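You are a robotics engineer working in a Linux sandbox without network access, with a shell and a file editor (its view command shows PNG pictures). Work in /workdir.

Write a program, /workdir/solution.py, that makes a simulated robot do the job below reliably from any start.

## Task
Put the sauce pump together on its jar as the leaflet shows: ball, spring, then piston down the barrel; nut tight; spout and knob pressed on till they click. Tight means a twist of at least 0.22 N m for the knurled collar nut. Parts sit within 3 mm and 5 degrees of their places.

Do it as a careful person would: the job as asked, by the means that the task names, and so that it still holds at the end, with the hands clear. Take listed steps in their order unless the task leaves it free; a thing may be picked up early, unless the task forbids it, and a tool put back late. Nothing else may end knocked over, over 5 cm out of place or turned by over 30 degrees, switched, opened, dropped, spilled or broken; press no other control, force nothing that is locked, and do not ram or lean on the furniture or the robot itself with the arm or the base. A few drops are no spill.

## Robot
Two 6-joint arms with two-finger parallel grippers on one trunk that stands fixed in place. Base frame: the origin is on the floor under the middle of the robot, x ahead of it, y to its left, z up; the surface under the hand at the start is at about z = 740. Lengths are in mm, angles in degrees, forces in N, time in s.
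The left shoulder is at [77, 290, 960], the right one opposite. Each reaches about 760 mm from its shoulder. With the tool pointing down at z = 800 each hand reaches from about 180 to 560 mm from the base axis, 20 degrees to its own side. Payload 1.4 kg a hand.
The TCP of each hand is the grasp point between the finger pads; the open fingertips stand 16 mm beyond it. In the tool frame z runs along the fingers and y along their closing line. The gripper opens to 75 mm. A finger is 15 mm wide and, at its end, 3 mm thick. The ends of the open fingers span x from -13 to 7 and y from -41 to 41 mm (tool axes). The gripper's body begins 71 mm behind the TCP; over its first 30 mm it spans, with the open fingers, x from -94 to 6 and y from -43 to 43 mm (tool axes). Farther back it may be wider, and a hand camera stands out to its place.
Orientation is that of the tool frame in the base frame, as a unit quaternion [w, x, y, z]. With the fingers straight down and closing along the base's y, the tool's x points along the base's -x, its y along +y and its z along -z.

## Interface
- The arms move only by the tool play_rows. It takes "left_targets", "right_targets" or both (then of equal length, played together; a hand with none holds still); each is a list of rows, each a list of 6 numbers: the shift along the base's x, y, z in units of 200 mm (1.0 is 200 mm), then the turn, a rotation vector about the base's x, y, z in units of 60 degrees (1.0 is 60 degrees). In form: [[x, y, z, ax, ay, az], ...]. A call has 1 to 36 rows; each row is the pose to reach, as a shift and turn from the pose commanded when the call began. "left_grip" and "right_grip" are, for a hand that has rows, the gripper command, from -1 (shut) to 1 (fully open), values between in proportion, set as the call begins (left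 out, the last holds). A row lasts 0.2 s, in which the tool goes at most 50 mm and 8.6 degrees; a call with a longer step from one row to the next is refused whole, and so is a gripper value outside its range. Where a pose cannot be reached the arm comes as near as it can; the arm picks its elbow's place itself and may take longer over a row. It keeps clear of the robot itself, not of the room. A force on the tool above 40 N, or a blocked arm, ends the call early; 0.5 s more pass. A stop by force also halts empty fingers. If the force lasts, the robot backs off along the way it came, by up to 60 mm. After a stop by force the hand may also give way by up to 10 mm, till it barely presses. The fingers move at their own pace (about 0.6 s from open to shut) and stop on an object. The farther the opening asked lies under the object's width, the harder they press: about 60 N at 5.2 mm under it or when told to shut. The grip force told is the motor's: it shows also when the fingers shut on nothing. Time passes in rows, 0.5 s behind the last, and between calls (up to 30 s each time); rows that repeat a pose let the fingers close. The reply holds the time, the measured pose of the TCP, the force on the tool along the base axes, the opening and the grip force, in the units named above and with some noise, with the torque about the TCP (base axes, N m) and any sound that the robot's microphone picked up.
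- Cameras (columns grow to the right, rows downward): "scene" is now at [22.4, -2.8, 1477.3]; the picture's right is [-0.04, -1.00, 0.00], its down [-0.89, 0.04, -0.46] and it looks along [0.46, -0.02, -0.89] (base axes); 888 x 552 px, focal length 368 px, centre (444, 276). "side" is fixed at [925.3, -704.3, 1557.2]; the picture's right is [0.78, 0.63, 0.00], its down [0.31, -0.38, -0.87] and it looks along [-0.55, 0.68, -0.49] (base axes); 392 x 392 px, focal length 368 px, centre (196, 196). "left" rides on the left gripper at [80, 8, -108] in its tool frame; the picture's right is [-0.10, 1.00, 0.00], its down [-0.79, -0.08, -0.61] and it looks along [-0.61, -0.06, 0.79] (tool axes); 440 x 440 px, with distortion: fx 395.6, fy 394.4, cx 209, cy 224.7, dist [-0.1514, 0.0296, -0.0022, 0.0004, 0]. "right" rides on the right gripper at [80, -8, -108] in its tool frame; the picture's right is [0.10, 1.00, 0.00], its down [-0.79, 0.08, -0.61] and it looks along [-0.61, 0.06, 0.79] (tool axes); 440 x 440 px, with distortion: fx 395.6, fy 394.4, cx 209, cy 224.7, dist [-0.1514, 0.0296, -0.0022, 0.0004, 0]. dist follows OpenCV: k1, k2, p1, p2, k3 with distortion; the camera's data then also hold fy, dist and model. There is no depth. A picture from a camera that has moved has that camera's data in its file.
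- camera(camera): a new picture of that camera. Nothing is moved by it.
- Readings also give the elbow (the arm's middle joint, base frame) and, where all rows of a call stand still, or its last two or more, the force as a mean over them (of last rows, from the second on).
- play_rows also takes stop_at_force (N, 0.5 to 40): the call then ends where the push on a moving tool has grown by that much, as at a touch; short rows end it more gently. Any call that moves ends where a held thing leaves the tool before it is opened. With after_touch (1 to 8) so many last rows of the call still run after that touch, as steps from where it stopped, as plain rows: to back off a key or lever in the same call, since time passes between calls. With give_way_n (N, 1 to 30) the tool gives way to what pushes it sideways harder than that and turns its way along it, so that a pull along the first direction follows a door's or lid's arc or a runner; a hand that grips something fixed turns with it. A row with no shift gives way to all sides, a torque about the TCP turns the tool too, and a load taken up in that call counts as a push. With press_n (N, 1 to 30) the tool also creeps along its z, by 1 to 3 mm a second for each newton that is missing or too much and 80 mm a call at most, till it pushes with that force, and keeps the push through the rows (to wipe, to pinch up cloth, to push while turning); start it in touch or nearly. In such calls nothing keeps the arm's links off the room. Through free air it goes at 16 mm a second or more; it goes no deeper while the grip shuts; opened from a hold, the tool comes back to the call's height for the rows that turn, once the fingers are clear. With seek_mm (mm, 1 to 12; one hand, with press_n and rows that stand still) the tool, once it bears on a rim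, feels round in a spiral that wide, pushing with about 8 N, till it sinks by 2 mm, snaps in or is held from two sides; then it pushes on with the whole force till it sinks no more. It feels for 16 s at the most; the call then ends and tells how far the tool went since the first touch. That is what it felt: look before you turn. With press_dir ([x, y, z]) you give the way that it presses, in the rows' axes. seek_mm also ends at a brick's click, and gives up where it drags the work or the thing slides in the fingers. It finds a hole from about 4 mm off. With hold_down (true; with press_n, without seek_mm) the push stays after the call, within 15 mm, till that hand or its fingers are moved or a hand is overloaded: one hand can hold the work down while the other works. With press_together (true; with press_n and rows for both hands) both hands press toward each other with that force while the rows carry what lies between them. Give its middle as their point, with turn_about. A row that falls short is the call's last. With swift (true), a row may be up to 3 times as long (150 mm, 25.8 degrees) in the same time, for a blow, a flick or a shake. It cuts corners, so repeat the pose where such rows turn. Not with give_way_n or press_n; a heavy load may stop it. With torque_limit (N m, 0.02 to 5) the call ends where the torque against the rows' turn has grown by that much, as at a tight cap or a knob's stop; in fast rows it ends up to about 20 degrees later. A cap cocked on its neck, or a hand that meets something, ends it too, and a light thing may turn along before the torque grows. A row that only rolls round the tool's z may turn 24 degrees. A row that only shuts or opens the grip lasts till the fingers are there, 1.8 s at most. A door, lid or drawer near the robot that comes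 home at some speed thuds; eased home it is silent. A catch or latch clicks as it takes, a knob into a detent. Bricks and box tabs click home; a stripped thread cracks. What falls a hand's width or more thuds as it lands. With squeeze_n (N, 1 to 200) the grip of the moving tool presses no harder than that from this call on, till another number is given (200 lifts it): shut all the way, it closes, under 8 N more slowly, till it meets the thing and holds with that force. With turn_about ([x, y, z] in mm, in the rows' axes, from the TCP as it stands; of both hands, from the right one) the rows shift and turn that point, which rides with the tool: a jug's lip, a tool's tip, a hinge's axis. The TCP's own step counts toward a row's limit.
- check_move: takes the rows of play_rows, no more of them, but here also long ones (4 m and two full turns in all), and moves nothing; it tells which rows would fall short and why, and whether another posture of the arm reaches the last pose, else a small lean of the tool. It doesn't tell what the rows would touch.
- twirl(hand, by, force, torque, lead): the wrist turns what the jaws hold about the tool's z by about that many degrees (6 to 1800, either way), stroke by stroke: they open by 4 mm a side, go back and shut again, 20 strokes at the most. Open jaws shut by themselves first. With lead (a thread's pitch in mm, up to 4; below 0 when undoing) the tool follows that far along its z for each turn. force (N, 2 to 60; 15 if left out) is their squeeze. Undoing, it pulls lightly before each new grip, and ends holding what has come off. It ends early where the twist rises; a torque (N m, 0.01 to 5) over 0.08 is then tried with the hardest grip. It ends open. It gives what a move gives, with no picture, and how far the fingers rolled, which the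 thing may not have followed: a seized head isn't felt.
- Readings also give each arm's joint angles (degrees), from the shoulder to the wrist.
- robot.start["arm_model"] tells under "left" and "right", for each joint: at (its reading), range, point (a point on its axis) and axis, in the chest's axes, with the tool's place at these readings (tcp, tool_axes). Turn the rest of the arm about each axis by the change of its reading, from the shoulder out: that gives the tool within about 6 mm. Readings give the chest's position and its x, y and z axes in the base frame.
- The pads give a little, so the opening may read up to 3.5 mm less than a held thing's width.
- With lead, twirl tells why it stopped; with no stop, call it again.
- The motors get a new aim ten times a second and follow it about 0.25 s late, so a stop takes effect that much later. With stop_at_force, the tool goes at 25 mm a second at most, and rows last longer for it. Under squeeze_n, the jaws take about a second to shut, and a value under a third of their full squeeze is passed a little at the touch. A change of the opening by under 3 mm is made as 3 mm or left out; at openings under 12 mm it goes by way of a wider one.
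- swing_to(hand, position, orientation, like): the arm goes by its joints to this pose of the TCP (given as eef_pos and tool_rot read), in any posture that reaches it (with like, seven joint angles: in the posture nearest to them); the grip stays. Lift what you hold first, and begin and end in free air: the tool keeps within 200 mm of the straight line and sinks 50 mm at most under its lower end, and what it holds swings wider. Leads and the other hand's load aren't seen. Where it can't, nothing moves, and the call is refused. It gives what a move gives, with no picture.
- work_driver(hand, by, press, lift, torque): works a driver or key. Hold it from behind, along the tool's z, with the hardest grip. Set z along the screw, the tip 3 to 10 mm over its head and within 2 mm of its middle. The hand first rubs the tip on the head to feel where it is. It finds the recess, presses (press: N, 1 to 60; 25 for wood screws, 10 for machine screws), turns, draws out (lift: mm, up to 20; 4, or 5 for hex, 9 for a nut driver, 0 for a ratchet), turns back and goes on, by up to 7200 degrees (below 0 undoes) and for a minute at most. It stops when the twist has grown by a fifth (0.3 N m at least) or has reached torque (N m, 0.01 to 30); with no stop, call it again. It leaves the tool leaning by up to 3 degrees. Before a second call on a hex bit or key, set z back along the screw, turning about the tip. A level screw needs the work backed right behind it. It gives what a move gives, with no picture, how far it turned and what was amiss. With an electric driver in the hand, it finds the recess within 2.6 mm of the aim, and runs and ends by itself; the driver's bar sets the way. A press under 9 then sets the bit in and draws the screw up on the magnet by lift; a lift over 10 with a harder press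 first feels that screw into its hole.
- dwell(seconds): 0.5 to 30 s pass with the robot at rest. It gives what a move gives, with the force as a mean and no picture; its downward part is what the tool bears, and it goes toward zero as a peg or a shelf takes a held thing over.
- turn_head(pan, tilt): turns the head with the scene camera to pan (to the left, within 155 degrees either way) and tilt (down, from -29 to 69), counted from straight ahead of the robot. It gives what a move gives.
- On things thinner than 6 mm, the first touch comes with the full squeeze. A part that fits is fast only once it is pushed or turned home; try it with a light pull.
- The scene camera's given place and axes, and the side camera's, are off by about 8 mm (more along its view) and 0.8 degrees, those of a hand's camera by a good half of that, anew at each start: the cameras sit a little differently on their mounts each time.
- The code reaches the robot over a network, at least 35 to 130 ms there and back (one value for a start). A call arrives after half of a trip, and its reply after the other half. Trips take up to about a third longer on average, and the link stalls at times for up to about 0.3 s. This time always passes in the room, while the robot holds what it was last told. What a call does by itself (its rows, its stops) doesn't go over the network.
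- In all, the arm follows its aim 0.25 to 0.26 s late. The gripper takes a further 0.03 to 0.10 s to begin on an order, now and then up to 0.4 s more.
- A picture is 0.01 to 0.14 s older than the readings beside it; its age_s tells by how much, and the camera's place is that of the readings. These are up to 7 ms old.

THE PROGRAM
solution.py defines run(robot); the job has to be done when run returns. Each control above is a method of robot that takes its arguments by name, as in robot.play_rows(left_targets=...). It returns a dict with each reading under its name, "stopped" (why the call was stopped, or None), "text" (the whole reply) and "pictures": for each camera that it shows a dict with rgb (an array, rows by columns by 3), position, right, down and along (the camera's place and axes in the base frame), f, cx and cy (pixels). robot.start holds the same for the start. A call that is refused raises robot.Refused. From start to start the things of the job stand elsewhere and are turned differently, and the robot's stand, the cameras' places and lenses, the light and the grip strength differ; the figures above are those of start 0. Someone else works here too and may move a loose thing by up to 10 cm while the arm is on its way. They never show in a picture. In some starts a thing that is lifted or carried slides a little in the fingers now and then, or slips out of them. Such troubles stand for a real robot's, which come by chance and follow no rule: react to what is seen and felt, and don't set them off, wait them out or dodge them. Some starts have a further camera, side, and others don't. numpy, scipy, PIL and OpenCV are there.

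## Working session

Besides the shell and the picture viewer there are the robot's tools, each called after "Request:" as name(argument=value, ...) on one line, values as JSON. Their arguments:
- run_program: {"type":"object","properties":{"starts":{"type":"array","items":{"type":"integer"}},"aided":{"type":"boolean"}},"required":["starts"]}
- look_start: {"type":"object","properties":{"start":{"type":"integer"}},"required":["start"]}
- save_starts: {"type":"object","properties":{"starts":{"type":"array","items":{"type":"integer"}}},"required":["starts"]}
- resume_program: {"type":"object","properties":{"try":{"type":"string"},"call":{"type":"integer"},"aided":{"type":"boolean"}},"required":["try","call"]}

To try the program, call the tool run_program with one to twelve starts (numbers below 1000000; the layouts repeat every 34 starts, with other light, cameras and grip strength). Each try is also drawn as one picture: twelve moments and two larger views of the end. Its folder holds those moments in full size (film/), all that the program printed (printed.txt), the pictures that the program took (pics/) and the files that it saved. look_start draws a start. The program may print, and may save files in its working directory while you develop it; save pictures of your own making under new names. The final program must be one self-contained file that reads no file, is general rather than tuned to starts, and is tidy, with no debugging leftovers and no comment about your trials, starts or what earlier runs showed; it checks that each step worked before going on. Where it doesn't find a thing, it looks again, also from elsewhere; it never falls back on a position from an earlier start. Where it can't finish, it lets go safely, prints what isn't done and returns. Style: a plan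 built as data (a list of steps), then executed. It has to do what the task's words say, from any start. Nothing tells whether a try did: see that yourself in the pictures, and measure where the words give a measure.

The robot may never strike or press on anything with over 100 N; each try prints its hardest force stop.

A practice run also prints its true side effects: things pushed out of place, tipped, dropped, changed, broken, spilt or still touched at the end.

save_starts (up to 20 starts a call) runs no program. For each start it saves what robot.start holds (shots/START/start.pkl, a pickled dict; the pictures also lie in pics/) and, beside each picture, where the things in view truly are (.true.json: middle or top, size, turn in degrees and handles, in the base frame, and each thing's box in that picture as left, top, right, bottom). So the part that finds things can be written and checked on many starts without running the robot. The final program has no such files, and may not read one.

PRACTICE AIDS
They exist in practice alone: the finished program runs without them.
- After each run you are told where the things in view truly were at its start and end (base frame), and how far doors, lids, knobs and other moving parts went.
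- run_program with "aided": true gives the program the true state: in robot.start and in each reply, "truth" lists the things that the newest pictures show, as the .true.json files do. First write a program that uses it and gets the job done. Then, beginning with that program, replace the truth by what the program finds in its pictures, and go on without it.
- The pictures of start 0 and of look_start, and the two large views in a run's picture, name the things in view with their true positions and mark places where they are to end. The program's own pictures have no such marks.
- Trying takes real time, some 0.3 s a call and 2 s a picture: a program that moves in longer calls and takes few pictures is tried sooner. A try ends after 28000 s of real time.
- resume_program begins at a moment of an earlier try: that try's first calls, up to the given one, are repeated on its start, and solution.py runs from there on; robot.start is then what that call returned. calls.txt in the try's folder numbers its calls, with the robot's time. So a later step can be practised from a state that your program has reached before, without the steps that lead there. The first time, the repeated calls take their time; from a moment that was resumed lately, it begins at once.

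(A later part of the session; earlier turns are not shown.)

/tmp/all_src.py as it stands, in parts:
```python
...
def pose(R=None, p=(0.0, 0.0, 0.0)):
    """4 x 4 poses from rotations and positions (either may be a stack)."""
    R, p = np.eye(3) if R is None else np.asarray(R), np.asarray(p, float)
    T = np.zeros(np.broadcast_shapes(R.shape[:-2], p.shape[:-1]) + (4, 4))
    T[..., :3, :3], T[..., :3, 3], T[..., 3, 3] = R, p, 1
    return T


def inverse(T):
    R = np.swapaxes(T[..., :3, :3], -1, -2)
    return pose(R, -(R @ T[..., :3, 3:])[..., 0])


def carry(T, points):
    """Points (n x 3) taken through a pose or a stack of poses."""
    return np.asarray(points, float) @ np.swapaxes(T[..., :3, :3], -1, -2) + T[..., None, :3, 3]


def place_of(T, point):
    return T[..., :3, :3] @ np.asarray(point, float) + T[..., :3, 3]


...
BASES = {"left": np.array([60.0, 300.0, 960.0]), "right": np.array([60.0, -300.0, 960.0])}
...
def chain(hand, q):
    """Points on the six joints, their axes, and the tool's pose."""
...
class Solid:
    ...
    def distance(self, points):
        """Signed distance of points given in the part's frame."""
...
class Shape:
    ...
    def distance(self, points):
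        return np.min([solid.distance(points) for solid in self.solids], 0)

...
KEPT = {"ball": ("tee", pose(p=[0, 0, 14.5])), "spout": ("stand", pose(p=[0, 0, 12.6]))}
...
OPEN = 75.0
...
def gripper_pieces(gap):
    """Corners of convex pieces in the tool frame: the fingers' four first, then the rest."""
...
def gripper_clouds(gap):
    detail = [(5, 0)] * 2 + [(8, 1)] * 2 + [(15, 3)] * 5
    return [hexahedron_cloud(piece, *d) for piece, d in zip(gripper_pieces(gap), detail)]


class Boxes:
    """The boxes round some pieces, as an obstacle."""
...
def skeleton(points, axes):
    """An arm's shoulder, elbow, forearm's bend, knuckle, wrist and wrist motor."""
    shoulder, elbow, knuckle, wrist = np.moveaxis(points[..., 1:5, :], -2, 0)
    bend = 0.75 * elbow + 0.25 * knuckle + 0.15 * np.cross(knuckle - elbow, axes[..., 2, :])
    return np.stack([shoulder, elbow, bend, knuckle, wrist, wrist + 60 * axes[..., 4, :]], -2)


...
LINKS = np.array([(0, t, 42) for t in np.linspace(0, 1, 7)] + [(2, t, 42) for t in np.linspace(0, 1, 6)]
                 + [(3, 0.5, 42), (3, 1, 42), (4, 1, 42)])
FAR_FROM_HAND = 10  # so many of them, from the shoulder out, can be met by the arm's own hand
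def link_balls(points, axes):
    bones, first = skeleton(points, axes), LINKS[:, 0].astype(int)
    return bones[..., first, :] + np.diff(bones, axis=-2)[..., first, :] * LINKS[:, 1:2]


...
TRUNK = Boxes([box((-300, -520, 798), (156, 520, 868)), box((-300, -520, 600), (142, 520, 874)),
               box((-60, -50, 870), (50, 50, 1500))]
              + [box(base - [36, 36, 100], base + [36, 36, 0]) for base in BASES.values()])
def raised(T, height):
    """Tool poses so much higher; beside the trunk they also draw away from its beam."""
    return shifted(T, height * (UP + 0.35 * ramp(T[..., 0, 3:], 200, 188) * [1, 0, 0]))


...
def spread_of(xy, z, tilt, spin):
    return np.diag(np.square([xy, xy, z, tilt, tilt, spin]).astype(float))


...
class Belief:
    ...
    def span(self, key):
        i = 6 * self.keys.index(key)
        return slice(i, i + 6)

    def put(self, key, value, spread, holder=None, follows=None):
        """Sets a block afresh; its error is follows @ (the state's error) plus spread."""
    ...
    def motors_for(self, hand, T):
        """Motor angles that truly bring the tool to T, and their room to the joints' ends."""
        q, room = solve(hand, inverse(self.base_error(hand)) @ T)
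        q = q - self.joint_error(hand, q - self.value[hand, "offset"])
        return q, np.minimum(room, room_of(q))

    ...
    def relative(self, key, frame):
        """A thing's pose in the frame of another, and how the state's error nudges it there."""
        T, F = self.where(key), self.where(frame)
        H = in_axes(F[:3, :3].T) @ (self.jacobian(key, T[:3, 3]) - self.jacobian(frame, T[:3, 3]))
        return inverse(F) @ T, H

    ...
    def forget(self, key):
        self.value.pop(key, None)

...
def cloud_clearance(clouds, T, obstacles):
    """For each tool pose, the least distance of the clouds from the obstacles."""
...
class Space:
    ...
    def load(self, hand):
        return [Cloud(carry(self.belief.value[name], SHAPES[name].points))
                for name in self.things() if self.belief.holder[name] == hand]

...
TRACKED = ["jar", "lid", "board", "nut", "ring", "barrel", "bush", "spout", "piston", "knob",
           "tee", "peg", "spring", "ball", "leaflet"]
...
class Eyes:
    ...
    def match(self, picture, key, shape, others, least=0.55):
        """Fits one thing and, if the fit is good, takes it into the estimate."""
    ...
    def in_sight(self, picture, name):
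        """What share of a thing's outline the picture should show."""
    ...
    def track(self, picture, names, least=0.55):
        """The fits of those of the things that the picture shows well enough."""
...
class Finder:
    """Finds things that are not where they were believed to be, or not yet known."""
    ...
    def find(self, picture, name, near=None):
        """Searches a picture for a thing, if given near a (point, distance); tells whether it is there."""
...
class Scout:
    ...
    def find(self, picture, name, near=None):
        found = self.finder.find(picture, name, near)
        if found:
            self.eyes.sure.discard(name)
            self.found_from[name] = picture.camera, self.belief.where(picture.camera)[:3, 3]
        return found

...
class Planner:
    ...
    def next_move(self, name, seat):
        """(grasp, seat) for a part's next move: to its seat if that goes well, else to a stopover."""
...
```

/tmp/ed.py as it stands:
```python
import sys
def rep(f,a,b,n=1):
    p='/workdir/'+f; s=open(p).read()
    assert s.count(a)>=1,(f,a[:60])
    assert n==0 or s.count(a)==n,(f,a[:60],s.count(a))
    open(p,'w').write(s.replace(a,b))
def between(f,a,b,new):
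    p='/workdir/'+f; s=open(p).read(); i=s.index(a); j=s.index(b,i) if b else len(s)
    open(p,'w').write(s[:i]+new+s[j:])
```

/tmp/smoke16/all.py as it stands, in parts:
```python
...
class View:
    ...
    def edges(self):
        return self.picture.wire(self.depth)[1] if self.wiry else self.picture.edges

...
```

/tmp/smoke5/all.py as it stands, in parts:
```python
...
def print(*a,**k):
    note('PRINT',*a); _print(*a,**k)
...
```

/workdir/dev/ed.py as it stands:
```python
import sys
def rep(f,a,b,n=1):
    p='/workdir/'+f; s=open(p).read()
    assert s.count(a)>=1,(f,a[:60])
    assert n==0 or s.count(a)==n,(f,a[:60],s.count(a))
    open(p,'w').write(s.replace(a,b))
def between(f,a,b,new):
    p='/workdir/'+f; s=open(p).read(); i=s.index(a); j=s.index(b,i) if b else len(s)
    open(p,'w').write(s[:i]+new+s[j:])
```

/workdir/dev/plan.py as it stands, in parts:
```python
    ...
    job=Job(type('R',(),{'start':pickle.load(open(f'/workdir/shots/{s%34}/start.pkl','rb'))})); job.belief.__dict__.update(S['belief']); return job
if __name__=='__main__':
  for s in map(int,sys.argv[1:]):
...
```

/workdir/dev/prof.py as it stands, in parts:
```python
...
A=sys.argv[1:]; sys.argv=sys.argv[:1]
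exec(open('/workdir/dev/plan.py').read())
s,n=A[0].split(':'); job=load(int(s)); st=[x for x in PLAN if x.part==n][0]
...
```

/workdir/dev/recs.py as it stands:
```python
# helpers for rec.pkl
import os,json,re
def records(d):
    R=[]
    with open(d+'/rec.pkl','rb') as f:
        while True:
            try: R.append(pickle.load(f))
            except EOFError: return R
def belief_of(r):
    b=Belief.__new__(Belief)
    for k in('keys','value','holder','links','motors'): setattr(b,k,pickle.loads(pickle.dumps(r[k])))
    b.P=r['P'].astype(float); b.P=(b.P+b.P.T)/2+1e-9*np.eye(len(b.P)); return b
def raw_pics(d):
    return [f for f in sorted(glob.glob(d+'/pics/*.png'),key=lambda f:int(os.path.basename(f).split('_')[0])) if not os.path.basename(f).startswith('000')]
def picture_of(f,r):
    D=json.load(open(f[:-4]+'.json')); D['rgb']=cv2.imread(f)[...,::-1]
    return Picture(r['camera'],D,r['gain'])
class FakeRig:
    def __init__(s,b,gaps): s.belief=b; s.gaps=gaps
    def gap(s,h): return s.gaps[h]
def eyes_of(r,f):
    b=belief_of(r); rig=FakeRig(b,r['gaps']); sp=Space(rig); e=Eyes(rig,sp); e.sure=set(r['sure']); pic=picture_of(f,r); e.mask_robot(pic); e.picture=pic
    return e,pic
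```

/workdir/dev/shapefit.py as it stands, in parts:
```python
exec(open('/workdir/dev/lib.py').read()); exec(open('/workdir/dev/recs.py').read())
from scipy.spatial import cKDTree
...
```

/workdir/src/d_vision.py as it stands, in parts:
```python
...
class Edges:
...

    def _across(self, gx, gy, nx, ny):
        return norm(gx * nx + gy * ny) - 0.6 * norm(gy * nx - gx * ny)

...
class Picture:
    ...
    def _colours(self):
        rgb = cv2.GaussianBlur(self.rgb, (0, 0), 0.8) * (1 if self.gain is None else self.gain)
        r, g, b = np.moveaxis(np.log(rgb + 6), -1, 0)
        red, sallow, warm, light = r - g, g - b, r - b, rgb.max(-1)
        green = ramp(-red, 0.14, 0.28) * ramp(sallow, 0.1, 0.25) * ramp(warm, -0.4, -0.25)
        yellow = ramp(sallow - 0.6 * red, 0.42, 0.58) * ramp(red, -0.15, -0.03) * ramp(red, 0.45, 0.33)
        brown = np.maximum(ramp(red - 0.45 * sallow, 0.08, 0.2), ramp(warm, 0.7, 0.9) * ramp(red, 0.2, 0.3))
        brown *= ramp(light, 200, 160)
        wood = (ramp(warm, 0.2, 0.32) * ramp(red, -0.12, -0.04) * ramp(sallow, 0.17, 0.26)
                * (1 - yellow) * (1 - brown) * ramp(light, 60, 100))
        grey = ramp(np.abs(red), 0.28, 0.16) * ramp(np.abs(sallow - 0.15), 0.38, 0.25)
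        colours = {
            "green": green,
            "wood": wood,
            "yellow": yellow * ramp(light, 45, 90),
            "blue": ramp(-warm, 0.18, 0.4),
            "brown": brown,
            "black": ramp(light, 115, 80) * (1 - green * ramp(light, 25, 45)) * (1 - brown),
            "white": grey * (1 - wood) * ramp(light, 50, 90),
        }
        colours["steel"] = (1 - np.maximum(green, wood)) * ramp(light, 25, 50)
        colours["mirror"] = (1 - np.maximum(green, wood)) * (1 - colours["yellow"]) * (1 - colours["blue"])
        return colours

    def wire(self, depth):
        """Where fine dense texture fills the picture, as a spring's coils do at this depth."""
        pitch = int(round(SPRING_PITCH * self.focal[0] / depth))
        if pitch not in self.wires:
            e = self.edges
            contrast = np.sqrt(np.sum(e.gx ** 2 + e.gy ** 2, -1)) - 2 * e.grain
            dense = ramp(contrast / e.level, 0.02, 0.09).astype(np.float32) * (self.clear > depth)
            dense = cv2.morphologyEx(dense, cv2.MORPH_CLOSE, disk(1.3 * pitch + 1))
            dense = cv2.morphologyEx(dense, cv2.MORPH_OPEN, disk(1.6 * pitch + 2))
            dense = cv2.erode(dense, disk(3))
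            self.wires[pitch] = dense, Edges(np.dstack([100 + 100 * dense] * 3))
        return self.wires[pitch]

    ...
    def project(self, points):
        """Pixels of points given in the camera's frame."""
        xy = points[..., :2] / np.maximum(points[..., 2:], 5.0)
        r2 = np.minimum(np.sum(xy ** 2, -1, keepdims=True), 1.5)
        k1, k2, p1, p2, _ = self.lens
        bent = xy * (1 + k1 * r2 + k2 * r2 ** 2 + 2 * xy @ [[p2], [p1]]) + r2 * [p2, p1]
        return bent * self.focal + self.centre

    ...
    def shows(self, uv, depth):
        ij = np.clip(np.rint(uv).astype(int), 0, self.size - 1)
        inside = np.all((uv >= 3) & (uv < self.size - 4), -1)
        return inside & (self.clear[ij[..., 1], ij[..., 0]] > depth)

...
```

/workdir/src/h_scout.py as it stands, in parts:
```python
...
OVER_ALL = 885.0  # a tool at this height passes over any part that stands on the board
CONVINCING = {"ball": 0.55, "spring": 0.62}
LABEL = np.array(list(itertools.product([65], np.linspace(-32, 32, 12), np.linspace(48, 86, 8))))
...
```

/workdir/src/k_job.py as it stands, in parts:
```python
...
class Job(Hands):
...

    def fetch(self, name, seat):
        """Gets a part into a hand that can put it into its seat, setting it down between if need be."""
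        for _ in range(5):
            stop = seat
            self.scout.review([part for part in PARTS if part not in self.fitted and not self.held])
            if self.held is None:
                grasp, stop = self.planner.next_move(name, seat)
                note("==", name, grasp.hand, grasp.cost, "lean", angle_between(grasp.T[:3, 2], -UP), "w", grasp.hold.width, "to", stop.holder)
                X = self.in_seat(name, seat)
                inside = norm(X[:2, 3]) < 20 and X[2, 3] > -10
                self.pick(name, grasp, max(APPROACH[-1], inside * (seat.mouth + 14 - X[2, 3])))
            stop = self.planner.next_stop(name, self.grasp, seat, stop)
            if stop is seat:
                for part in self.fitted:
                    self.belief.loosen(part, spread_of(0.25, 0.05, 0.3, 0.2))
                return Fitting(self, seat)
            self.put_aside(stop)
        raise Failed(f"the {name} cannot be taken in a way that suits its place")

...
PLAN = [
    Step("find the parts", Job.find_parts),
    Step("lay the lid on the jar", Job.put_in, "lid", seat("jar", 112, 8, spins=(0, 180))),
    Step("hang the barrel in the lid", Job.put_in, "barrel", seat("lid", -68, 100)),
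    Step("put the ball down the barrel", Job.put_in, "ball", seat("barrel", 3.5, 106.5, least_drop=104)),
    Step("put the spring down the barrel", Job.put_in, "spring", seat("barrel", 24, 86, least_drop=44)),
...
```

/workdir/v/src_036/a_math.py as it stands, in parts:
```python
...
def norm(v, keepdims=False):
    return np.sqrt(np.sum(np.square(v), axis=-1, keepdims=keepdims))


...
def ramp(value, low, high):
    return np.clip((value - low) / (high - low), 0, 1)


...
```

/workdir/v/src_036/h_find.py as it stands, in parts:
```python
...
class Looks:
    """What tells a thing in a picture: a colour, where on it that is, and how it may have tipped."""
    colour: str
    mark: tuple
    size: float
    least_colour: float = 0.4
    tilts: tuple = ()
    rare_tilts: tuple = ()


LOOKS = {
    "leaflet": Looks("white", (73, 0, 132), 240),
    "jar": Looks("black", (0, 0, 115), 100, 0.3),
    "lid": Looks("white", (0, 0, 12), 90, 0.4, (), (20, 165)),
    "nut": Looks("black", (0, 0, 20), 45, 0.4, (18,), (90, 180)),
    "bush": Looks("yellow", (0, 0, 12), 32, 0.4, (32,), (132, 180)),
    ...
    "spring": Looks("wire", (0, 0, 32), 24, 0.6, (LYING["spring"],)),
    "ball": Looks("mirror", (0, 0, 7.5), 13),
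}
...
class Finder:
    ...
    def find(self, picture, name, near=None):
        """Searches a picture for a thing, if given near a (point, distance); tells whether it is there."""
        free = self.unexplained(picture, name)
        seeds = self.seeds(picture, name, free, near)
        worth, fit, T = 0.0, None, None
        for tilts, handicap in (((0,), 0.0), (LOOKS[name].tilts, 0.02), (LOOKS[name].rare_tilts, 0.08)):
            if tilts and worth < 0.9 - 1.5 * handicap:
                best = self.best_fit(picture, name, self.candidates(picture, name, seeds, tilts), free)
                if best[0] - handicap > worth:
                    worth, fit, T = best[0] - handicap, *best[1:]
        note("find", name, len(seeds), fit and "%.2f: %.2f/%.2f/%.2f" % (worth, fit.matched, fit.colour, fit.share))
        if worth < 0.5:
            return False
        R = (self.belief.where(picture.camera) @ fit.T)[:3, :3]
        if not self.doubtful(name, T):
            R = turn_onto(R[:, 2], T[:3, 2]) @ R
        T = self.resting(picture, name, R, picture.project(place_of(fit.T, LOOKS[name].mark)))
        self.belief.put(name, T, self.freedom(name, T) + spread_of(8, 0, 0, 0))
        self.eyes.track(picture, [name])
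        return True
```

Request:
run_program(starts=[219,229,233,235], aided=true)

```text
start 219: the program ran to its end; ended at 431 s after 274 calls; force stops 0; side effects: none; picture: runs/039_start219/film.png
truly, at the start (base frame, mm): sauce pump jar middle [430.0, 116.0, 810.0], turned 180.0 degrees; pump lid middle [376.0, 522.0, 766.0], turned -169.0 degrees; pump barrel middle [221.0, 226.0, 805.0], turned 39.0 degrees; steel valve ball middle [260.0, 306.0, 772.0], turned -87.0 degrees; pump spring middle [483.0, 318.0, 782.0], turned 108.0 degrees; pump piston middle [471.0, -68.0, 793.0], turned 145.0 degrees; yellow guide bush middle [317.0, 285.0, 762.0], turned -151.0 degrees; knurled collar nut middle [221.0, -133.0, 765.0], turned -143.0 degrees; pump spout middle [419.0, -169.0, 779.0], turned -67.0 degrees; brown pump knob middle [457.0, -230.0, 760.0], turned -87.0 degrees; green pump board middle [349.0, 151.0, 759.0], turned -87.0 degrees
truly, at the end (base frame, mm): sauce pump jar middle [430.0, 116.0, 810.0], turned 180.0 degrees; pump lid middle [376.0, 522.0, 766.0], turned -169.0 degrees; pump barrel middle [221.0, 226.0, 805.0], turned 39.0 degrees; steel valve ball middle [334.0, -302.0, 747.0], turned 114.0 degrees; pump spring middle [483.0, 318.0, 782.0], turned 108.0 degrees; pump piston middle [471.0, -68.0, 793.0], turned 145.0 degrees; yellow guide bush middle [317.0, 285.0, 762.0], turned -151.0 degrees; knurled collar nut middle [221.0, -133.0, 765.0], turned -143.0 degrees; pump spout middle [419.0, -169.0, 779.0], turned -67.0 degrees; brown pump knob middle [457.0, -230.0, 760.0], turned -87.0 degrees; green pump board middle [349.0, 151.0, 759.0], turned -87.0 degrees; sauce pump leaflet middle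 [727.0, 449.0, 873.0], turned -88.0 degrees
The pump is together.

start 229: the program ran to its end; ended at 275 s after 176 calls; force stops 0; side effects: none; picture: runs/039_start229/film.png
truly, at the start (base frame, mm): sauce pump jar middle [466.0, 106.0, 810.0], turned -98.0 degrees; pump lid middle [435.0, 422.0, 766.0], turned -73.0 degrees; pump barrel middle [434.0, -87.0, 805.0], turned -84.0 degrees; steel valve ball middle [316.0, 198.0, 772.0], turned -87.0 degrees; pump spring middle [262.0, 283.0, 782.0], turned 142.0 degrees; pump piston middle [317.0, -156.0, 793.0], turned 164.0 degrees; yellow guide bush middle [536.0, -18.0, 762.0], turned -179.0 degrees; knurled collar nut middle [538.0, -188.0, 765.0], turned -87.0 degrees; pump spout middle [469.0, -279.0, 779.0], turned -67.0 degrees; brown pump knob middle [363.0, -268.0, 760.0], turned 22.0 degrees; green pump board middle [403.0, 42.0, 759.0], turned -87.0 degrees
truly, at the end (base frame, mm): sauce pump jar middle [466.0, 106.0, 810.0], turned -98.0 degrees; pump lid middle [435.0, 422.0, 766.0], turned -73.0 degrees; pump barrel middle [434.0, -87.0, 805.0], turned -84.0 degrees; steel valve ball middle [412.0, 285.0, 757.0], turned 129.0 degrees; pump spring middle [262.0, 283.0, 782.0], turned 142.0 degrees; pump piston middle [317.0, -156.0, 793.0], turned 164.0 degrees; yellow guide bush middle [536.0, -18.0, 762.0], turned -179.0 degrees; knurled collar nut middle [538.0, -188.0, 765.0], turned -87.0 degrees; pump spout middle [469.0, -279.0, 779.0], turned -67.0 degrees; brown pump knob middle [363.0, -268.0, 760.0], turned 22.0 degrees; green pump board middle [403.0, 42.0, 759.0], turned -87.0 degrees; sauce pump leaflet middle [739.0, 256.0, 873.0], turned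 -102.0 degrees
The pump is together.

start 233: the program ran to its end; ended at 163 s after 110 calls; force stops 0; side effects: none; picture: runs/039_start233/film.png
truly, at the start (base frame, mm): sauce pump jar middle [386.0, 19.0, 810.0], turned 38.0 degrees; pump lid middle [452.0, 335.0, 766.0], turned 60.0 degrees; pump barrel middle [203.0, 188.0, 805.0], turned 140.0 degrees; steel valve ball middle [268.0, 230.0, 772.0], turned -89.0 degrees; pump spring middle [200.0, 82.0, 782.0], turned 15.0 degrees; pump piston middle [495.0, 105.0, 793.0], turned -71.0 degrees; yellow guide bush middle [320.0, 223.0, 762.0], turned 93.0 degrees; knurled collar nut middle [233.0, -211.0, 765.0], turned -61.0 degrees; pump spout middle [403.0, -253.0, 779.0], turned -69.0 degrees; brown pump knob middle [451.0, -320.0, 760.0], turned 96.0 degrees; green pump board middle [349.0, 71.0, 759.0], turned -89.0 degrees; sauce pump leaflet middle [674.0, 360.0, 873.0], turned -95.0 degrees
truly, at the end (base frame, mm): sauce pump jar middle [386.0, 19.0, 810.0], turned 38.0 degrees; pump lid middle [452.0, 335.0, 766.0], turned 60.0 degrees; pump barrel middle [203.0, 188.0, 805.0], turned 140.0 degrees; steel valve ball middle [365.0, 448.0, 757.0], turned -20.0 degrees; pump spring middle [200.0, 82.0, 782.0], turned 15.0 degrees; pump piston middle [495.0, 105.0, 793.0], turned -71.0 degrees; yellow guide bush middle [320.0, 223.0, 762.0], turned 93.0 degrees; knurled collar nut middle [233.0, -211.0, 765.0], turned -61.0 degrees; pump spout middle [403.0, -253.0, 779.0], turned -69.0 degrees; brown pump knob middle [451.0, -320.0, 760.0], turned 96.0 degrees; sauce pump leaflet middle [674.0, 360.0, 873.0], turned -95.0 degrees
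The pump is together.

start 235: the program ran to its end; ended at 563 s after 370 calls; force stops 0; side effects: none; picture: runs/039_start235/film.png
truly, at the start (base frame, mm): sauce pump jar middle [356.0, -47.0, 810.0], turned -66.0 degrees; pump lid middle [506.0, 276.0, 766.0], turned 51.0 degrees; pump barrel middle [278.0, 206.0, 805.0], turned 120.0 degrees; steel valve ball middle [327.0, 147.0, 772.0], turned -89.0 degrees; pump spring middle [353.0, 272.0, 782.0], turned -16.0 degrees; pump piston middle [510.0, -130.0, 793.0], turned 165.0 degrees; yellow guide bush middle [394.0, 149.0, 762.0], turned -81.0 degrees; knurled collar nut middle [348.0, -298.0, 765.0], turned -77.0 degrees; pump spout middle [467.0, -335.0, 779.0], turned -69.0 degrees; brown pump knob middle [420.0, -241.0, 760.0], turned -16.0 degrees; green pump board middle [410.0, -11.0, 759.0], turned -89.0 degrees
truly, at the end (base frame, mm): sauce pump jar middle [356.0, -47.0, 810.0], turned -66.0 degrees; pump lid middle [506.0, 276.0, 766.0], turned 51.0 degrees; pump barrel middle [278.0, 206.0, 805.0], turned 120.0 degrees; steel valve ball middle [361.0, 442.0, 747.0], turned -33.0 degrees; pump spring middle [353.0, 272.0, 782.0], turned -16.0 degrees; pump piston middle [510.0, -130.0, 793.0], turned 165.0 degrees; yellow guide bush middle [394.0, 149.0, 762.0], turned -81.0 degrees; knurled collar nut middle [348.0, -298.0, 765.0], turned -77.0 degrees; pump spout middle [467.0, -335.0, 779.0], turned -69.0 degrees; brown pump knob middle [420.0, -241.0, 760.0], turned -16.0 degrees
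The pump is together.
```

```bash
cd /workdir && for d in runs/039_*; do echo "$d"; sed -n '/STEP 1/,$p' $d/log.txt | grep -E "PICKED|PROBE|DROP|find|sure|TRUTH|PRINT|REPLY|gap" | cut -c1-130 | sed 's/yaw.*belief/bel/' | head -42; done
```

```text
runs/039_start219
[49] TRUTH ball [260.0, 306.0, 772.0] [765.0, 780.0] bel [256.  306.6 771.8] 764.28 93.32 1.03
[57] gap 13.9 10.7
[59] PICKED 0 0
[64] DROP 0 [356.9 -27.9 749.9]
[75] find ball 4 0.75: 0.88/0.49/1.00
[78] sure ball [357.1 -29.2 757.5] 0.0
[78] TRUTH ball [361.0, -28.0, 757.0] [750.0, 765.0] bel [357.1 -29.2 757.5] 750.0 89.98 0.0
[93] gap 13.9 10.9
[95] PICKED 1 0
[98] DROP 1 [415.3  -4.2 750. ]
[109] find ball 4 0.75: 0.87/0.53/1.00
[112] sure ball [412.7  -6.8 757.5] 0.0
[112] TRUTH ball [416.0, -9.0, 757.0] [750.0, 765.0] bel [412.7  -6.8 757.5] 750.0 90.03 0.0
[121] gap 13.9 9.9
[123] PICKED 2 0
[127] DROP 2 [ 333.5 -304.9  750. ]
[136] find ball 4 0.64: 0.80/0.68/1.00
[140] find ball 4 None
[144] find ball 4 None
[149] find ball 4 0.13: 0.38/0.62/0.53
[155] find ball 4 None
[161] find ball 4 0.46: 0.70/0.58/0.49
[164] find ball 4 0.08: 0.39/0.74/0.76
[168] find ball 4 None
[171] find ball 4 0.11: 0.55/0.68/0.40
[174] find ball 4 None
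[177] find ball 1 None
[184] find ball 4 0.29: 0.53/0.45/0.63
[191] find ball 4 0.20: 0.63/0.82/0.30
[198] find ball 4 None
[201] find ball 4 None
[204] find ball 4 0.13: 0.30/0.89/1.00
[207] find ball 4 0.30: 0.52/0.80/0.90
[210] find ball 4 None
[214] find ball 4 0.43: 0.55/0.91/0.98
[217] find ball 4 0.54: 0.61/0.76/0.88
[221] find ball 4 0.09: 0.56/0.99/0.77
[224] sure ball [629.  234.9 747.5] 0.0
[224] TRUTH ball [334.0, -302.0, 747.0] [740.0, 755.0] bel [629.  234.9 747.5] 740.0 89.99 0.0
[234] gap 0.0 19.0
[234] PROBE 3 0 the fingers did not close on the ball
[245] find ball 4 0.64: 0.80/0.67/1.00
runs/039_start229
[49] TRUTH ball [316.0, 198.0, 772.0] [765.0, 780.0] bel [317.1 199.3 771.9] 764.36 92.98 0.85
[57] gap 13.7 21.8
[59] PICKED 0 0
[64] DROP 0 [368.1 -18.3 750. ]
[75] find ball 4 0.73: 0.87/0.46/1.00
[78] sure ball [370.4 -17.7 757.5] 0.0
[78] TRUTH ball [368.0, -20.0, 757.0] [750.0, 765.0] bel [370.4 -17.7 757.5] 749.99 89.97 0.0
[90] gap 13.9 11.0
[92] PICKED 1 0
[96] DROP 1 [ 292.  -101.9  750. ]
[106] find ball 4 0.76: 0.87/0.59/1.00
[109] sure ball [290.5 -99.9 757.5] 0.0
[109] TRUTH ball [288.0, -102.0, 757.0] [748.0, 767.0] bel [290.5 -99.9 757.5] 749.99 90.01 0.0
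[121] gap 14.1 6.5
[123] PICKED 2 0
[128] DROP 2 [343.4 496.2 749.9]
[137] find ball 4 0.40: 0.47/0.95/1.00
[140] find ball 4 0.31: 0.61/0.82/0.87
[143] find ball 4 None
[146] find ball 4 0.69: 0.84/0.40/1.00
[149] sure ball [344.  497.  747.5] 0.0
[149] TRUTH ball [343.0, 495.0, 747.0] [738.0, 757.0] bel [344.  497.  747.5] 740.0 90.06 0.0
[159] gap 13.9 11.0
[161] PICKED 3 0
[164] DROP 3 [413.2 284.6 749.9]
[173] find ball 4 0.70: 0.85/0.50/1.00
[176] sure ball [415.8 287.2 757.5] 0.0
[176] TRUTH ball [412.0, 285.0, 757.0] [748.0, 767.0] bel [415.8 287.2 757.5] 750.0 89.98 0.0
[176] PRINT The pump is together.
runs/039_start233
[50] TRUTH ball [268.0, 230.0, 772.0] [765.0, 780.0] bel [270.9 227.5 772.1] 764.6 90.69 0.53
[58] gap 13.8 11.9
[60] PICKED 0 0
[63] DROP 0 [468.9 449.1 750.1]
[72] find ball 4 0.74: 0.87/0.51/1.00
[75] sure ball [471.8 448.6 757.5] 0.0
[75] TRUTH ball [468.0, 450.0, 757.0] [750.0, 765.0] bel [471.8 448.6 757.5] 750.0 89.96 0.0
[84] gap 13.9 6.6
[86] PICKED 1 0
[89] DROP 1 [368.4 448.3 750.1]
[98] find ball 4 0.73: 0.86/0.50/1.00
[101] sure ball [369.6 445.2 757.5] 0.0
[101] TRUTH ball [365.0, 448.0, 757.0] [750.0, 765.0] bel [369.6 445.2 757.5] 750.0 89.97 0.0
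[101] PROBE 2 0 no grasp takes the ball to its place
[104] TRUTH ball [365.0, 448.0, 757.0] [750.0, 765.0] bel [369.6 445.2 757.5] 750.0 89.97 0.0
[104] PROBE 2 1 no grasp takes the ball to its place
[107] TRUTH ball [365.0, 448.0, 757.0] [750.0, 765.0] bel [369.6 445.2 757.5] 750.0 89.97 0.0
[107] PROBE 2 2 no grasp takes the ball to its place
[110] TRUTH ball [365.0, 448.0, 757.0] [750.0, 765.0] bel [369.7 445.2 757.5] 750.0 89.97 0.0
[110] PROBE 2 3 no grasp takes the ball to its place
[110] PRINT The pump is together.
runs/039_start235
[41] TRUTH ball [327.0, 147.0, 772.0] [765.0, 780.0] bel [323.4 150.4 772.1] 764.58 94.1 0.62
[51] gap 13.8 10.2
[53] PICKED 0 0
[56] DROP 0 [284.  129.8 750.1]
[65] find ball 4 0.78: 0.89/0.55/1.00
[68] sure ball [285.4 131.9 757.5] 0.0
[68] TRUTH ball [289.0, 129.0, 757.0] [750.0, 765.0] bel [285.4 131.9 757.5] 750.0 90.0 0.0
[78] gap 13.7 13.9
[80] PICKED 1 0
[85] DROP 1 [424.7  72.7 750.1]
[94] find ball 4 0.73: 0.87/0.43/1.00
[97] sure ball [422.8  70.9 757.5] 0.0
[97] TRUTH ball [426.0, 67.0, 757.0] [749.0, 766.0] bel [422.8  70.9 757.5] 750.0 90.0 0.0
[105] gap 13.8 11.3
[107] PICKED 2 0
[111] DROP 2 [356.8 446.2 750.2]
[120] find ball 4 0.59: 0.76/0.70/1.00
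[124] find ball 4 0.15: 0.44/0.81/1.00
[127] find ball 4 0.21: 0.45/0.73/1.00
[130] find ball 4 0.12: 0.40/0.70/0.62
[136] find ball 4 0.50: 0.72/0.40/0.53
[142] find ball 4 0.25: 0.54/0.83/1.00
[145] find ball 4 0.11: 0.42/0.82/1.00
[148] find ball 4 None
[151] find ball 4 None
[154] find ball 4 0.28: 0.55/0.85/1.00
[157] find ball 4 0.23: 0.34/0.96/1.00
[160] find ball 4 0.24: 0.57/0.66/0.73
[163] find ball 4 None
[166] find ball 4 0.11: 0.60/0.98/0.64
[173] find ball 4 None
[180] find ball 4 0.20: 0.49/0.88/0.69
[184] find ball 4 0.11: 0.41/0.84/1.00
[187] find ball 4 None
[190] find ball 4 0.05: 0.56/0.99/1.00
[193] find ball 4 0.33: 0.56/0.72/0.70
[196] find ball 4 None
[199] find ball 4 0.07: 0.50/0.96/0.34
[202] find ball 4 None
[205] find ball 4 None
[208] find ball 4 0.00: 0.39/0.88/0.63
[211] find ball 4 None
```

```bash
cd /workdir && cat > dev/balls.py <<'EOF'
# test set of pictures with and without a loose ball
exec(open('/workdir/dev/plan.py').read().split("if __name__")[0]); exec(open('/workdir/dev/recs.py').read())
def ball_set():
    out=[]
    for d in sorted(glob.glob('runs/039_*')):
        R=records(d); F=raw_pics(d); L=open(d+'/log.txt').read().splitlines(); assert len(R)==len(F)
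        # truth between a DROP and the next gap
        where={}; cur=None; span=[]
        for l in L+['[0] gap 14']:
            if ' DROP ' in l: cur=[]; span=[]
            m=re.match(r'\[\d+\] BALL (\d+) (.*)',l)
            if m and cur is not None: cur.append(eval(m[2])); span.append(int(m[1]))
            if re.match(r'\[\d+\] gap 1',l) and cur:
                for n in range(span[0],span[-1]+1): where[n]=np.array(cur[-1])
                cur=None
        for r,f in zip(R,F):
            if r['n'] in where: out.append((r,f,where[r['n']]))
    return out
def prepare(r,f):
    e,pic=eyes_of(r,f); e.belief.forget('ball'); e.track(pic,[x for x in TRACKED if x in e.sure and x!='ball']); return e,pic
if __name__=='__main__':
    tiles=[]; S=ball_set(); keep=[]
    for r,f,p in S:
        e,pic=prepare(r,f); c=place_of(inverse(e.belief.where(pic.camera)),p); uv=pic.project(c)
        seen=c[2]>50 and pic.shows(uv[None],c[2:])[0]
        keep.append((r,f,p,seen,c[2]))
        if seen:
            s=int(2*22*395/c[2]); t=np.ascontiguousarray(cv2.resize(cv2.getRectSubPix(cv2.imread(f),(s,s),tuple(map(float,uv))),(80,80),interpolation=cv2.INTER_CUBIC)[::-1,::-1]); cv2.putText(t,'%d'%c[2],(0,10),0,.35,(0,255,255)); tiles.append(t)
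    pickle.dump(keep,open('/tmp/ballset.pkl','wb'))
    T=tiles+[np.zeros((80,80,3),np.uint8)]*(-len(tiles)%15); cv2.imwrite('v/m.png',np.vstack([np.hstack(T[i:i+15]) for i in range(0,len(T),15)])); print(len(S),len(tiles))
EOF
python3 dev/balls.py
```

```text
165 82
```

View /workdir/v/m.png

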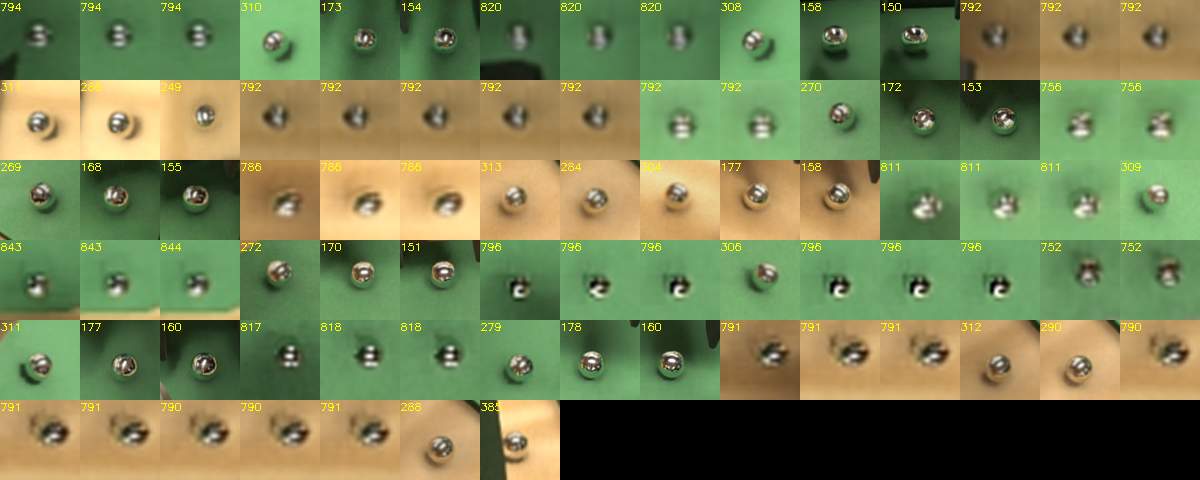

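```bash
cd /workdir && cat > /tmp/e.py <<'EOF'
exec(open('/workdir/dev/ed.py').read())
rep('src/d_vision.py','''        colours["mirror"] = (1 - np.maximum(green, wood)) * (1 - colours["yellow"]) * (1 - colours["blue"])
''','''        colours["mirror"] = cv2.GaussianBlur(ramp(self.edges.contrast(), 0.03, 0.12), (0, 0), 1.5)
''')
rep('src/d_vision.py','''            e = self.edges
            contrast = np.sqrt(np.sum(e.gx ** 2 + e.gy ** 2, -1)) - 2 * e.grain
            dense = ramp(contrast / e.level, 0.02, 0.09).astype(np.float32) * (self.clear > depth)
''','''            dense = ramp(self.edges.contrast(), 0.02, 0.09).astype(np.float32) * (self.clear > depth)
''')
rep('src/d_vision.py','''    def _across(self, gx, gy, nx, ny):''','''    def contrast(self):
        return (np.sqrt(np.sum(self.gx ** 2 + self.gy ** 2, -1)) - 2 * self.grain) / self.level

    def _across(self, gx, gy, nx, ny):''')
EOF
python3 /tmp/e.py; grep -n "def ramp" -A4 src/a_math.py; cat > /tmp/d4.py <<'EOF'
__name__='x'; exec(open('/workdir/dev/balls.py').read())
from multiprocessing import Pool
LAST=[None]
def note(*a): LAST[0]=a
S=pickle.load(open('/tmp/ballset.pkl','rb'))
S=[s for i,s in enumerate(S) if s[4]>230 and not (s[0]['camera']=='scene' and S[i-1][0]['camera']=='scene')]
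def one(i):
    r,f,p,seen,z=S[i]; e,pic=prepare(r,f); ok=Finder(e).find(pic,'ball')
    d=norm(place_of(e.belief.where('ball'),[0,0,7.5])-p) if ok else -1; t=None
    if ok and d>18:
        c=place_of(e.belief.relative('ball',pic.camera)[0],[0,0,7.5]); s=int(2*25*395/c[2]); t=cv2.resize(cv2.getRectSubPix(cv2.imread(f),(s,s),tuple(map(float,pic.project(c)))),(100,100),interpolation=cv2.INTER_CUBIC)[::-1,::-1]
    return seen,r['camera'][0],d,LAST[0][-1],t,f
import __main__; __main__.one=one; one.__module__='__main__'
with Pool(2) as P: O=P.map(one,range(len(S)))
print('visible',sum(o[0] for o in O),'found',sum(o[0] and 0<=o[2]<18 for o in O),'false',sum(o[2]>18 for o in O),'of',len(O))
print('true',[o[1]+o[3] for o in O if o[0] and 0<=o[2]<18]); print('missed',[(o[1],o[3],o[5][9:]) for o in O if o[0] and not 0<=o[2]<18]); print('false',[o[1]+o[3] for o in O if o[2]>18])
T=[o[4] for o in O if o[4] is not None]; T+=[np.zeros((100,100,3),np.uint8)]*(-len(T)%12 if T else 12); cv2.imwrite('v/m.png',np.vstack([np.hstack(T[i:i+12]) for i in range(0,len(T),12)]))
EOF
sed -i "s/^__name__='x'; exec(open('\/workdir\/dev\/balls.py').read())/exec(open('\/workdir\/dev\/balls.py').read().split(\"if __name__=='__main__':\\\\n    tiles\")[0])/" /tmp/d4.py; head -1 /tmp/d4.py; time OMP_NUM_THREADS=1 python3 /tmp/d4.py
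```

```text
43:def ramp(value, low, high):
44-    return np.clip((value - low) / (high - low), 0, 1)
45-
46-
47-def wrap(angle):
exec(open('/workdir/dev/balls.py').read().split("if __name__=='__main__':\n    tiles")[0])
visible 33 found 32 false 9 of 78
true ['s0.79: 0.87/0.68/0.84', 'r0.67: 0.75/0.79/1.00', 's0.76: 0.84/0.67/0.69', 'r0.65: 0.73/0.76/1.00', 's0.73: 0.83/0.60/0.81', 'r0.82: 0.87/0.79/1.00', 'r0.82: 0.87/0.81/1.00', 'r0.79: 0.87/0.69/1.00', 's0.84: 0.89/0.77/1.00', 's0.83: 0.89/0.77/1.00', 'r0.80: 0.87/0.75/1.00', 'r0.76: 0.81/0.78/1.00', 's0.77: 0.86/0.66/1.00', 'l0.77: 0.85/0.71/1.00', 'l0.77: 0.84/0.73/1.00', 'l0.76: 0.85/0.65/1.00', 's0.80: 0.86/0.75/1.00', 'l0.74: 0.82/0.68/1.00', 'l0.78: 0.83/0.79/1.00', 's0.81: 0.87/0.78/1.00', 'l0.78: 0.84/0.75/1.00', 's0.81: 0.86/0.82/1.00', 'l0.79: 0.83/0.84/1.00', 's0.73: 0.82/0.70/1.00', 'l0.80: 0.85/0.79/1.00', 's0.81: 0.89/0.73/1.00', 'l0.79: 0.86/0.73/1.00', 'l0.81: 0.86/0.79/1.00', 's0.82: 0.87/0.83/1.00', 's0.75: 0.85/0.66/0.62', 'l0.79: 0.85/0.76/1.00', 'l0.73: 0.84/0.71/0.54']
missed [('s', '0.56: 0.69/0.86/1.00', 'start233/pics/082_scene.png')]
false ['l0.52: 0.73/0.45/0.33', 'l0.67: 0.73/0.75/0.91', 's0.56: 0.69/0.86/1.00', 'r0.65: 0.79/0.64/0.45', 'l0.51: 0.69/0.52/0.40', 'r0.59: 0.66/0.77/1.00', 'r0.64: 0.78/0.69/0.42', 'r0.63: 0.70/0.77/1.00', 'r0.54: 0.72/0.52/0.62']
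real	0m29.678s
user	0m55.145s
sys	0m1.220s
```

View /workdir/v/m.png

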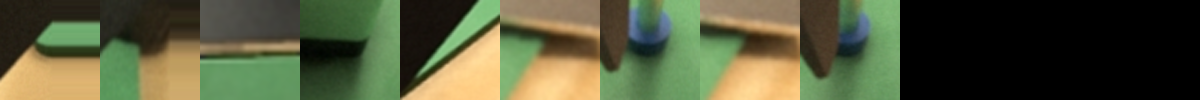

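```bash
cd /workdir && cat > /tmp/d5.py <<'EOF'
exec(open('/workdir/dev/plan.py').read().split("if __name__")[0]); exec(open('/workdir/dev/recs.py').read())
items=pickle.load(open('/tmp/ballpics.pkl','rb'))
out=[]
for k,r,f in items:
    if not k: continue
    row=[]
    for old in (1,0):
        e,pic=eyes_of(r,f); b=e.belief
        if old: pic.colours['mirror']=1-pic.colours['green']
        e.track(pic,[n for n in TRACKED if n in e.sure and n!='ball'])
        b.forget('ball'); b.put('ball',KEPT['ball'][1],spread_of(.3,.3,1,2),'tee')
        if e.in_sight(pic,'ball')<0.55: break
        fit=e.track(pic,['ball'],np.inf).get('ball')
        if not fit: break
        c=place_of(fit.T,[0,0,7.5]); c0=place_of(b.relative('ball',pic.camera)[0],[0,0,7.5])
        row+=[fit.matched,fit.colour,norm(c[:2]/c[2]-c0[:2]/c0[2])*c0[2]]
    if len(row)==6: out.append(row)
np.set_printoptions(precision=2,suppress=True,linewidth=200)
print(np.percentile(np.array(out),[0,5,25,50,75,95,100],axis=0).T)
EOF
python3 /tmp/d5.py
```

```text
[[0.68 0.77 0.81 0.84 0.86 0.88 0.89]
 [0.51 0.6  0.68 0.73 0.77 0.86 0.91]
 [0.09 0.18 0.48 0.79 2.91 3.74 6.71]
 [0.75 0.79 0.84 0.85 0.87 0.88 0.89]
 [0.66 0.72 0.77 0.81 0.84 0.89 0.92]
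 [0.09 0.17 0.39 0.53 0.74 2.01 4.44]]
```

```bash
cd /workdir && cat > /tmp/e.py <<'EOF'
exec(open('/workdir/dev/ed.py').read())
rep('src/h_find.py','''    rare_tilts: tuple = ()

''','''    rare_tilts: tuple = ()
    least_worth: float = 0.5

''')
rep('src/h_find.py','Looks("mirror", (0, 0, 7.5), 13)','Looks("mirror", (0, 0, 7.5), 13, least_worth=0.68)')
rep('src/h_find.py','        if worth < 0.5:','        if worth < LOOKS[name].least_worth:')
rep('src/h_scout.py','CONVINCING = {"ball": 0.55, "spring": 0.62}','CONVINCING = {"spring": 0.62}')
rep('src/k_job.py','''                grasp, stop = self.planner.next_move(name, seat)
''','''                grasp, stop = self.plan_move(name, seat)
''')
rep('src/k_job.py','''    def fetch(self, name, seat):''','''    def plan_move(self, name, seat):
        """A part that no grasp seems to suit has to be looked at again."""
        try:
            return self.planner.next_move(name, seat)
        except Failed:
            self.eyes.sure.discard(name)
            raise

    def fetch(self, name, seat):''')
EOF
python3 /tmp/e.py; sed -n '94,104p' runs/038_start219/calls.txt | tr '\n' ';'; cat > /tmp/b.py <<'EOF'
exec(open('/workdir/dev/plan.py').read().split("if __name__")[0]); exec(open('/workdir/dev/recs.py').read())
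np.set_printoptions(precision=1,suppress=True,linewidth=200)
f=glob.glob('runs/038_start219/cp02_*')[0]; job=load(219,f); b=job.belief
for k in range(2):
    g,stop=job.planner.next_move('barrel',PLAN[2].seat); T=b.where('barrel')@g.ready; job.planner.tried.append(('barrel',g.hand,T)); print(g.hand,g.cost,g.opening,T[:3].round(2).tolist())
    for h in (40,16,0):
        q=b.motors_for(g.hand,raised(T,h))[0]; points,axes,X=chain(g.hand,q)
        own=Boxes(gripper_pieces(OPEN)[4:]).distance(carry(inverse(X),link_balls(points,axes)))-LINKS[:,2]
        cl=gripper_clouds(g.opening)
        print(h,q,'own',own[:FAR_FROM_HAND],'trunk',[cloud_clearance([c],X[None],[(TRUNK,pose(),0.)])[0].round() for c in cl])
print(BASES, skeleton(points,axes))
EOF
python3 /tmp/b.py
```

```text
94 163.0 s check_move;95 167.7 s play_rows;96 168.6 s play_rows;97 168.7 s check_move;98 171.2 s play_rows;99 172.2 s play_rows;100 172.3 s camera;101 174.3 s play_rows;102 174.3 s camera;103 176.1 s play_rows;104 176.8 s play_rows;left 1.5289643302391944 64.0 [[-0.94, 0.0, 0.34, 213.97], [0.0, 1.0, 0.0, 226.54], [-0.34, 0.0, -0.94, 867.97]]
40 [-29.  -33.1  52.7 -41.    7.1  27.3] own [  8.   17.7  41.7  77.6 117.7 159.4 196.1 150.4 114.   79.1] trunk [np.float64(25.0), np.float64(25.0), np.float64(25.0), np.float64(25.0), np.float64(25.0), np.float64(25.0), np.float64(25.0), np.float64(24.0), np.float64(25.0)]
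16 [-29.1 -32.   57.8 -47.1   7.2  27.5] own [  6.5  20.9  53.6  92.9 134.4 166.7 202.3 156.5 120.   84.8] trunk [np.float64(25.0), np.float64(25.0), np.float64(25.0), np.float64(25.0), np.float64(25.0), np.float64(25.0), np.float64(25.0), np.float64(19.0), np.float64(25.0)]
0 [-29.2 -30.8  61.  -51.6   7.2  27.6] own [  5.7  27.5  64.  104.5 135.6 169.6 206.8 160.8 124.2  88.9] trunk [np.float64(25.0), np.float64(25.0), np.float64(25.0), np.float64(25.0), np.float64(25.0), np.float64(25.0), np.float64(25.0), np.float64(19.0), np.float64(25.0)]
left 1.6180212801100886 64.0 [[-0.47, 0.87, 0.17, 215.25], [0.81, 0.5, -0.3, 228.77], [-0.34, -0.0, -0.94, 867.97]]
40 [-22.1 -32.3  52.3 -40.  -14.5 -36.4] own [ 23.4  37.5  61.1  95.1 133.3 161.3 194.2 148.9 112.6  77.8] trunk [np.float64(25.0), np.float64(25.0), np.float64(25.0), np.float64(25.0), np.float64(25.0), np.float64(25.0), np.float64(25.0), np.float64(25.0), np.float64(25.0)]
16 [-22.2 -31.2  57.4 -46.2 -14.5 -36.3] own [ 22.7  39.9  70.9 107.6 133.1 165.  200.6 155.2 118.9  83.8] trunk [np.float64(25.0), np.float64(25.0), np.float64(25.0), np.float64(25.0), np.float64(25.0), np.float64(25.0), np.float64(25.0), np.float64(25.0), np.float64(25.0)]
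0 [-22.3 -29.9  60.6 -50.6 -14.4 -36.2] own [ 22.4  44.5  79.1 105.5 134.1 168.1 205.3 159.7 123.3  88.1] trunk [np.float64(25.0), np.float64(25.0), np.float64(25.0), np.float64(25.0), np.float64(25.0), np.float64(25.0), np.float64(25.0), np.float64(25.0), np.float64(25.0)]
{'left': array([ 60., 300., 960.]), 'right': array([  60., -300.,  960.])} [[  78.5  292.4  960. ]
 [ -43.4  342.3 1188.8]
 [  22.7  315.3 1206.7]
 [ 180.   250.9 1115.5]
 [ 203.4  241.3 1045.9]
 [ 255.6  219.9 1066.4]]
```

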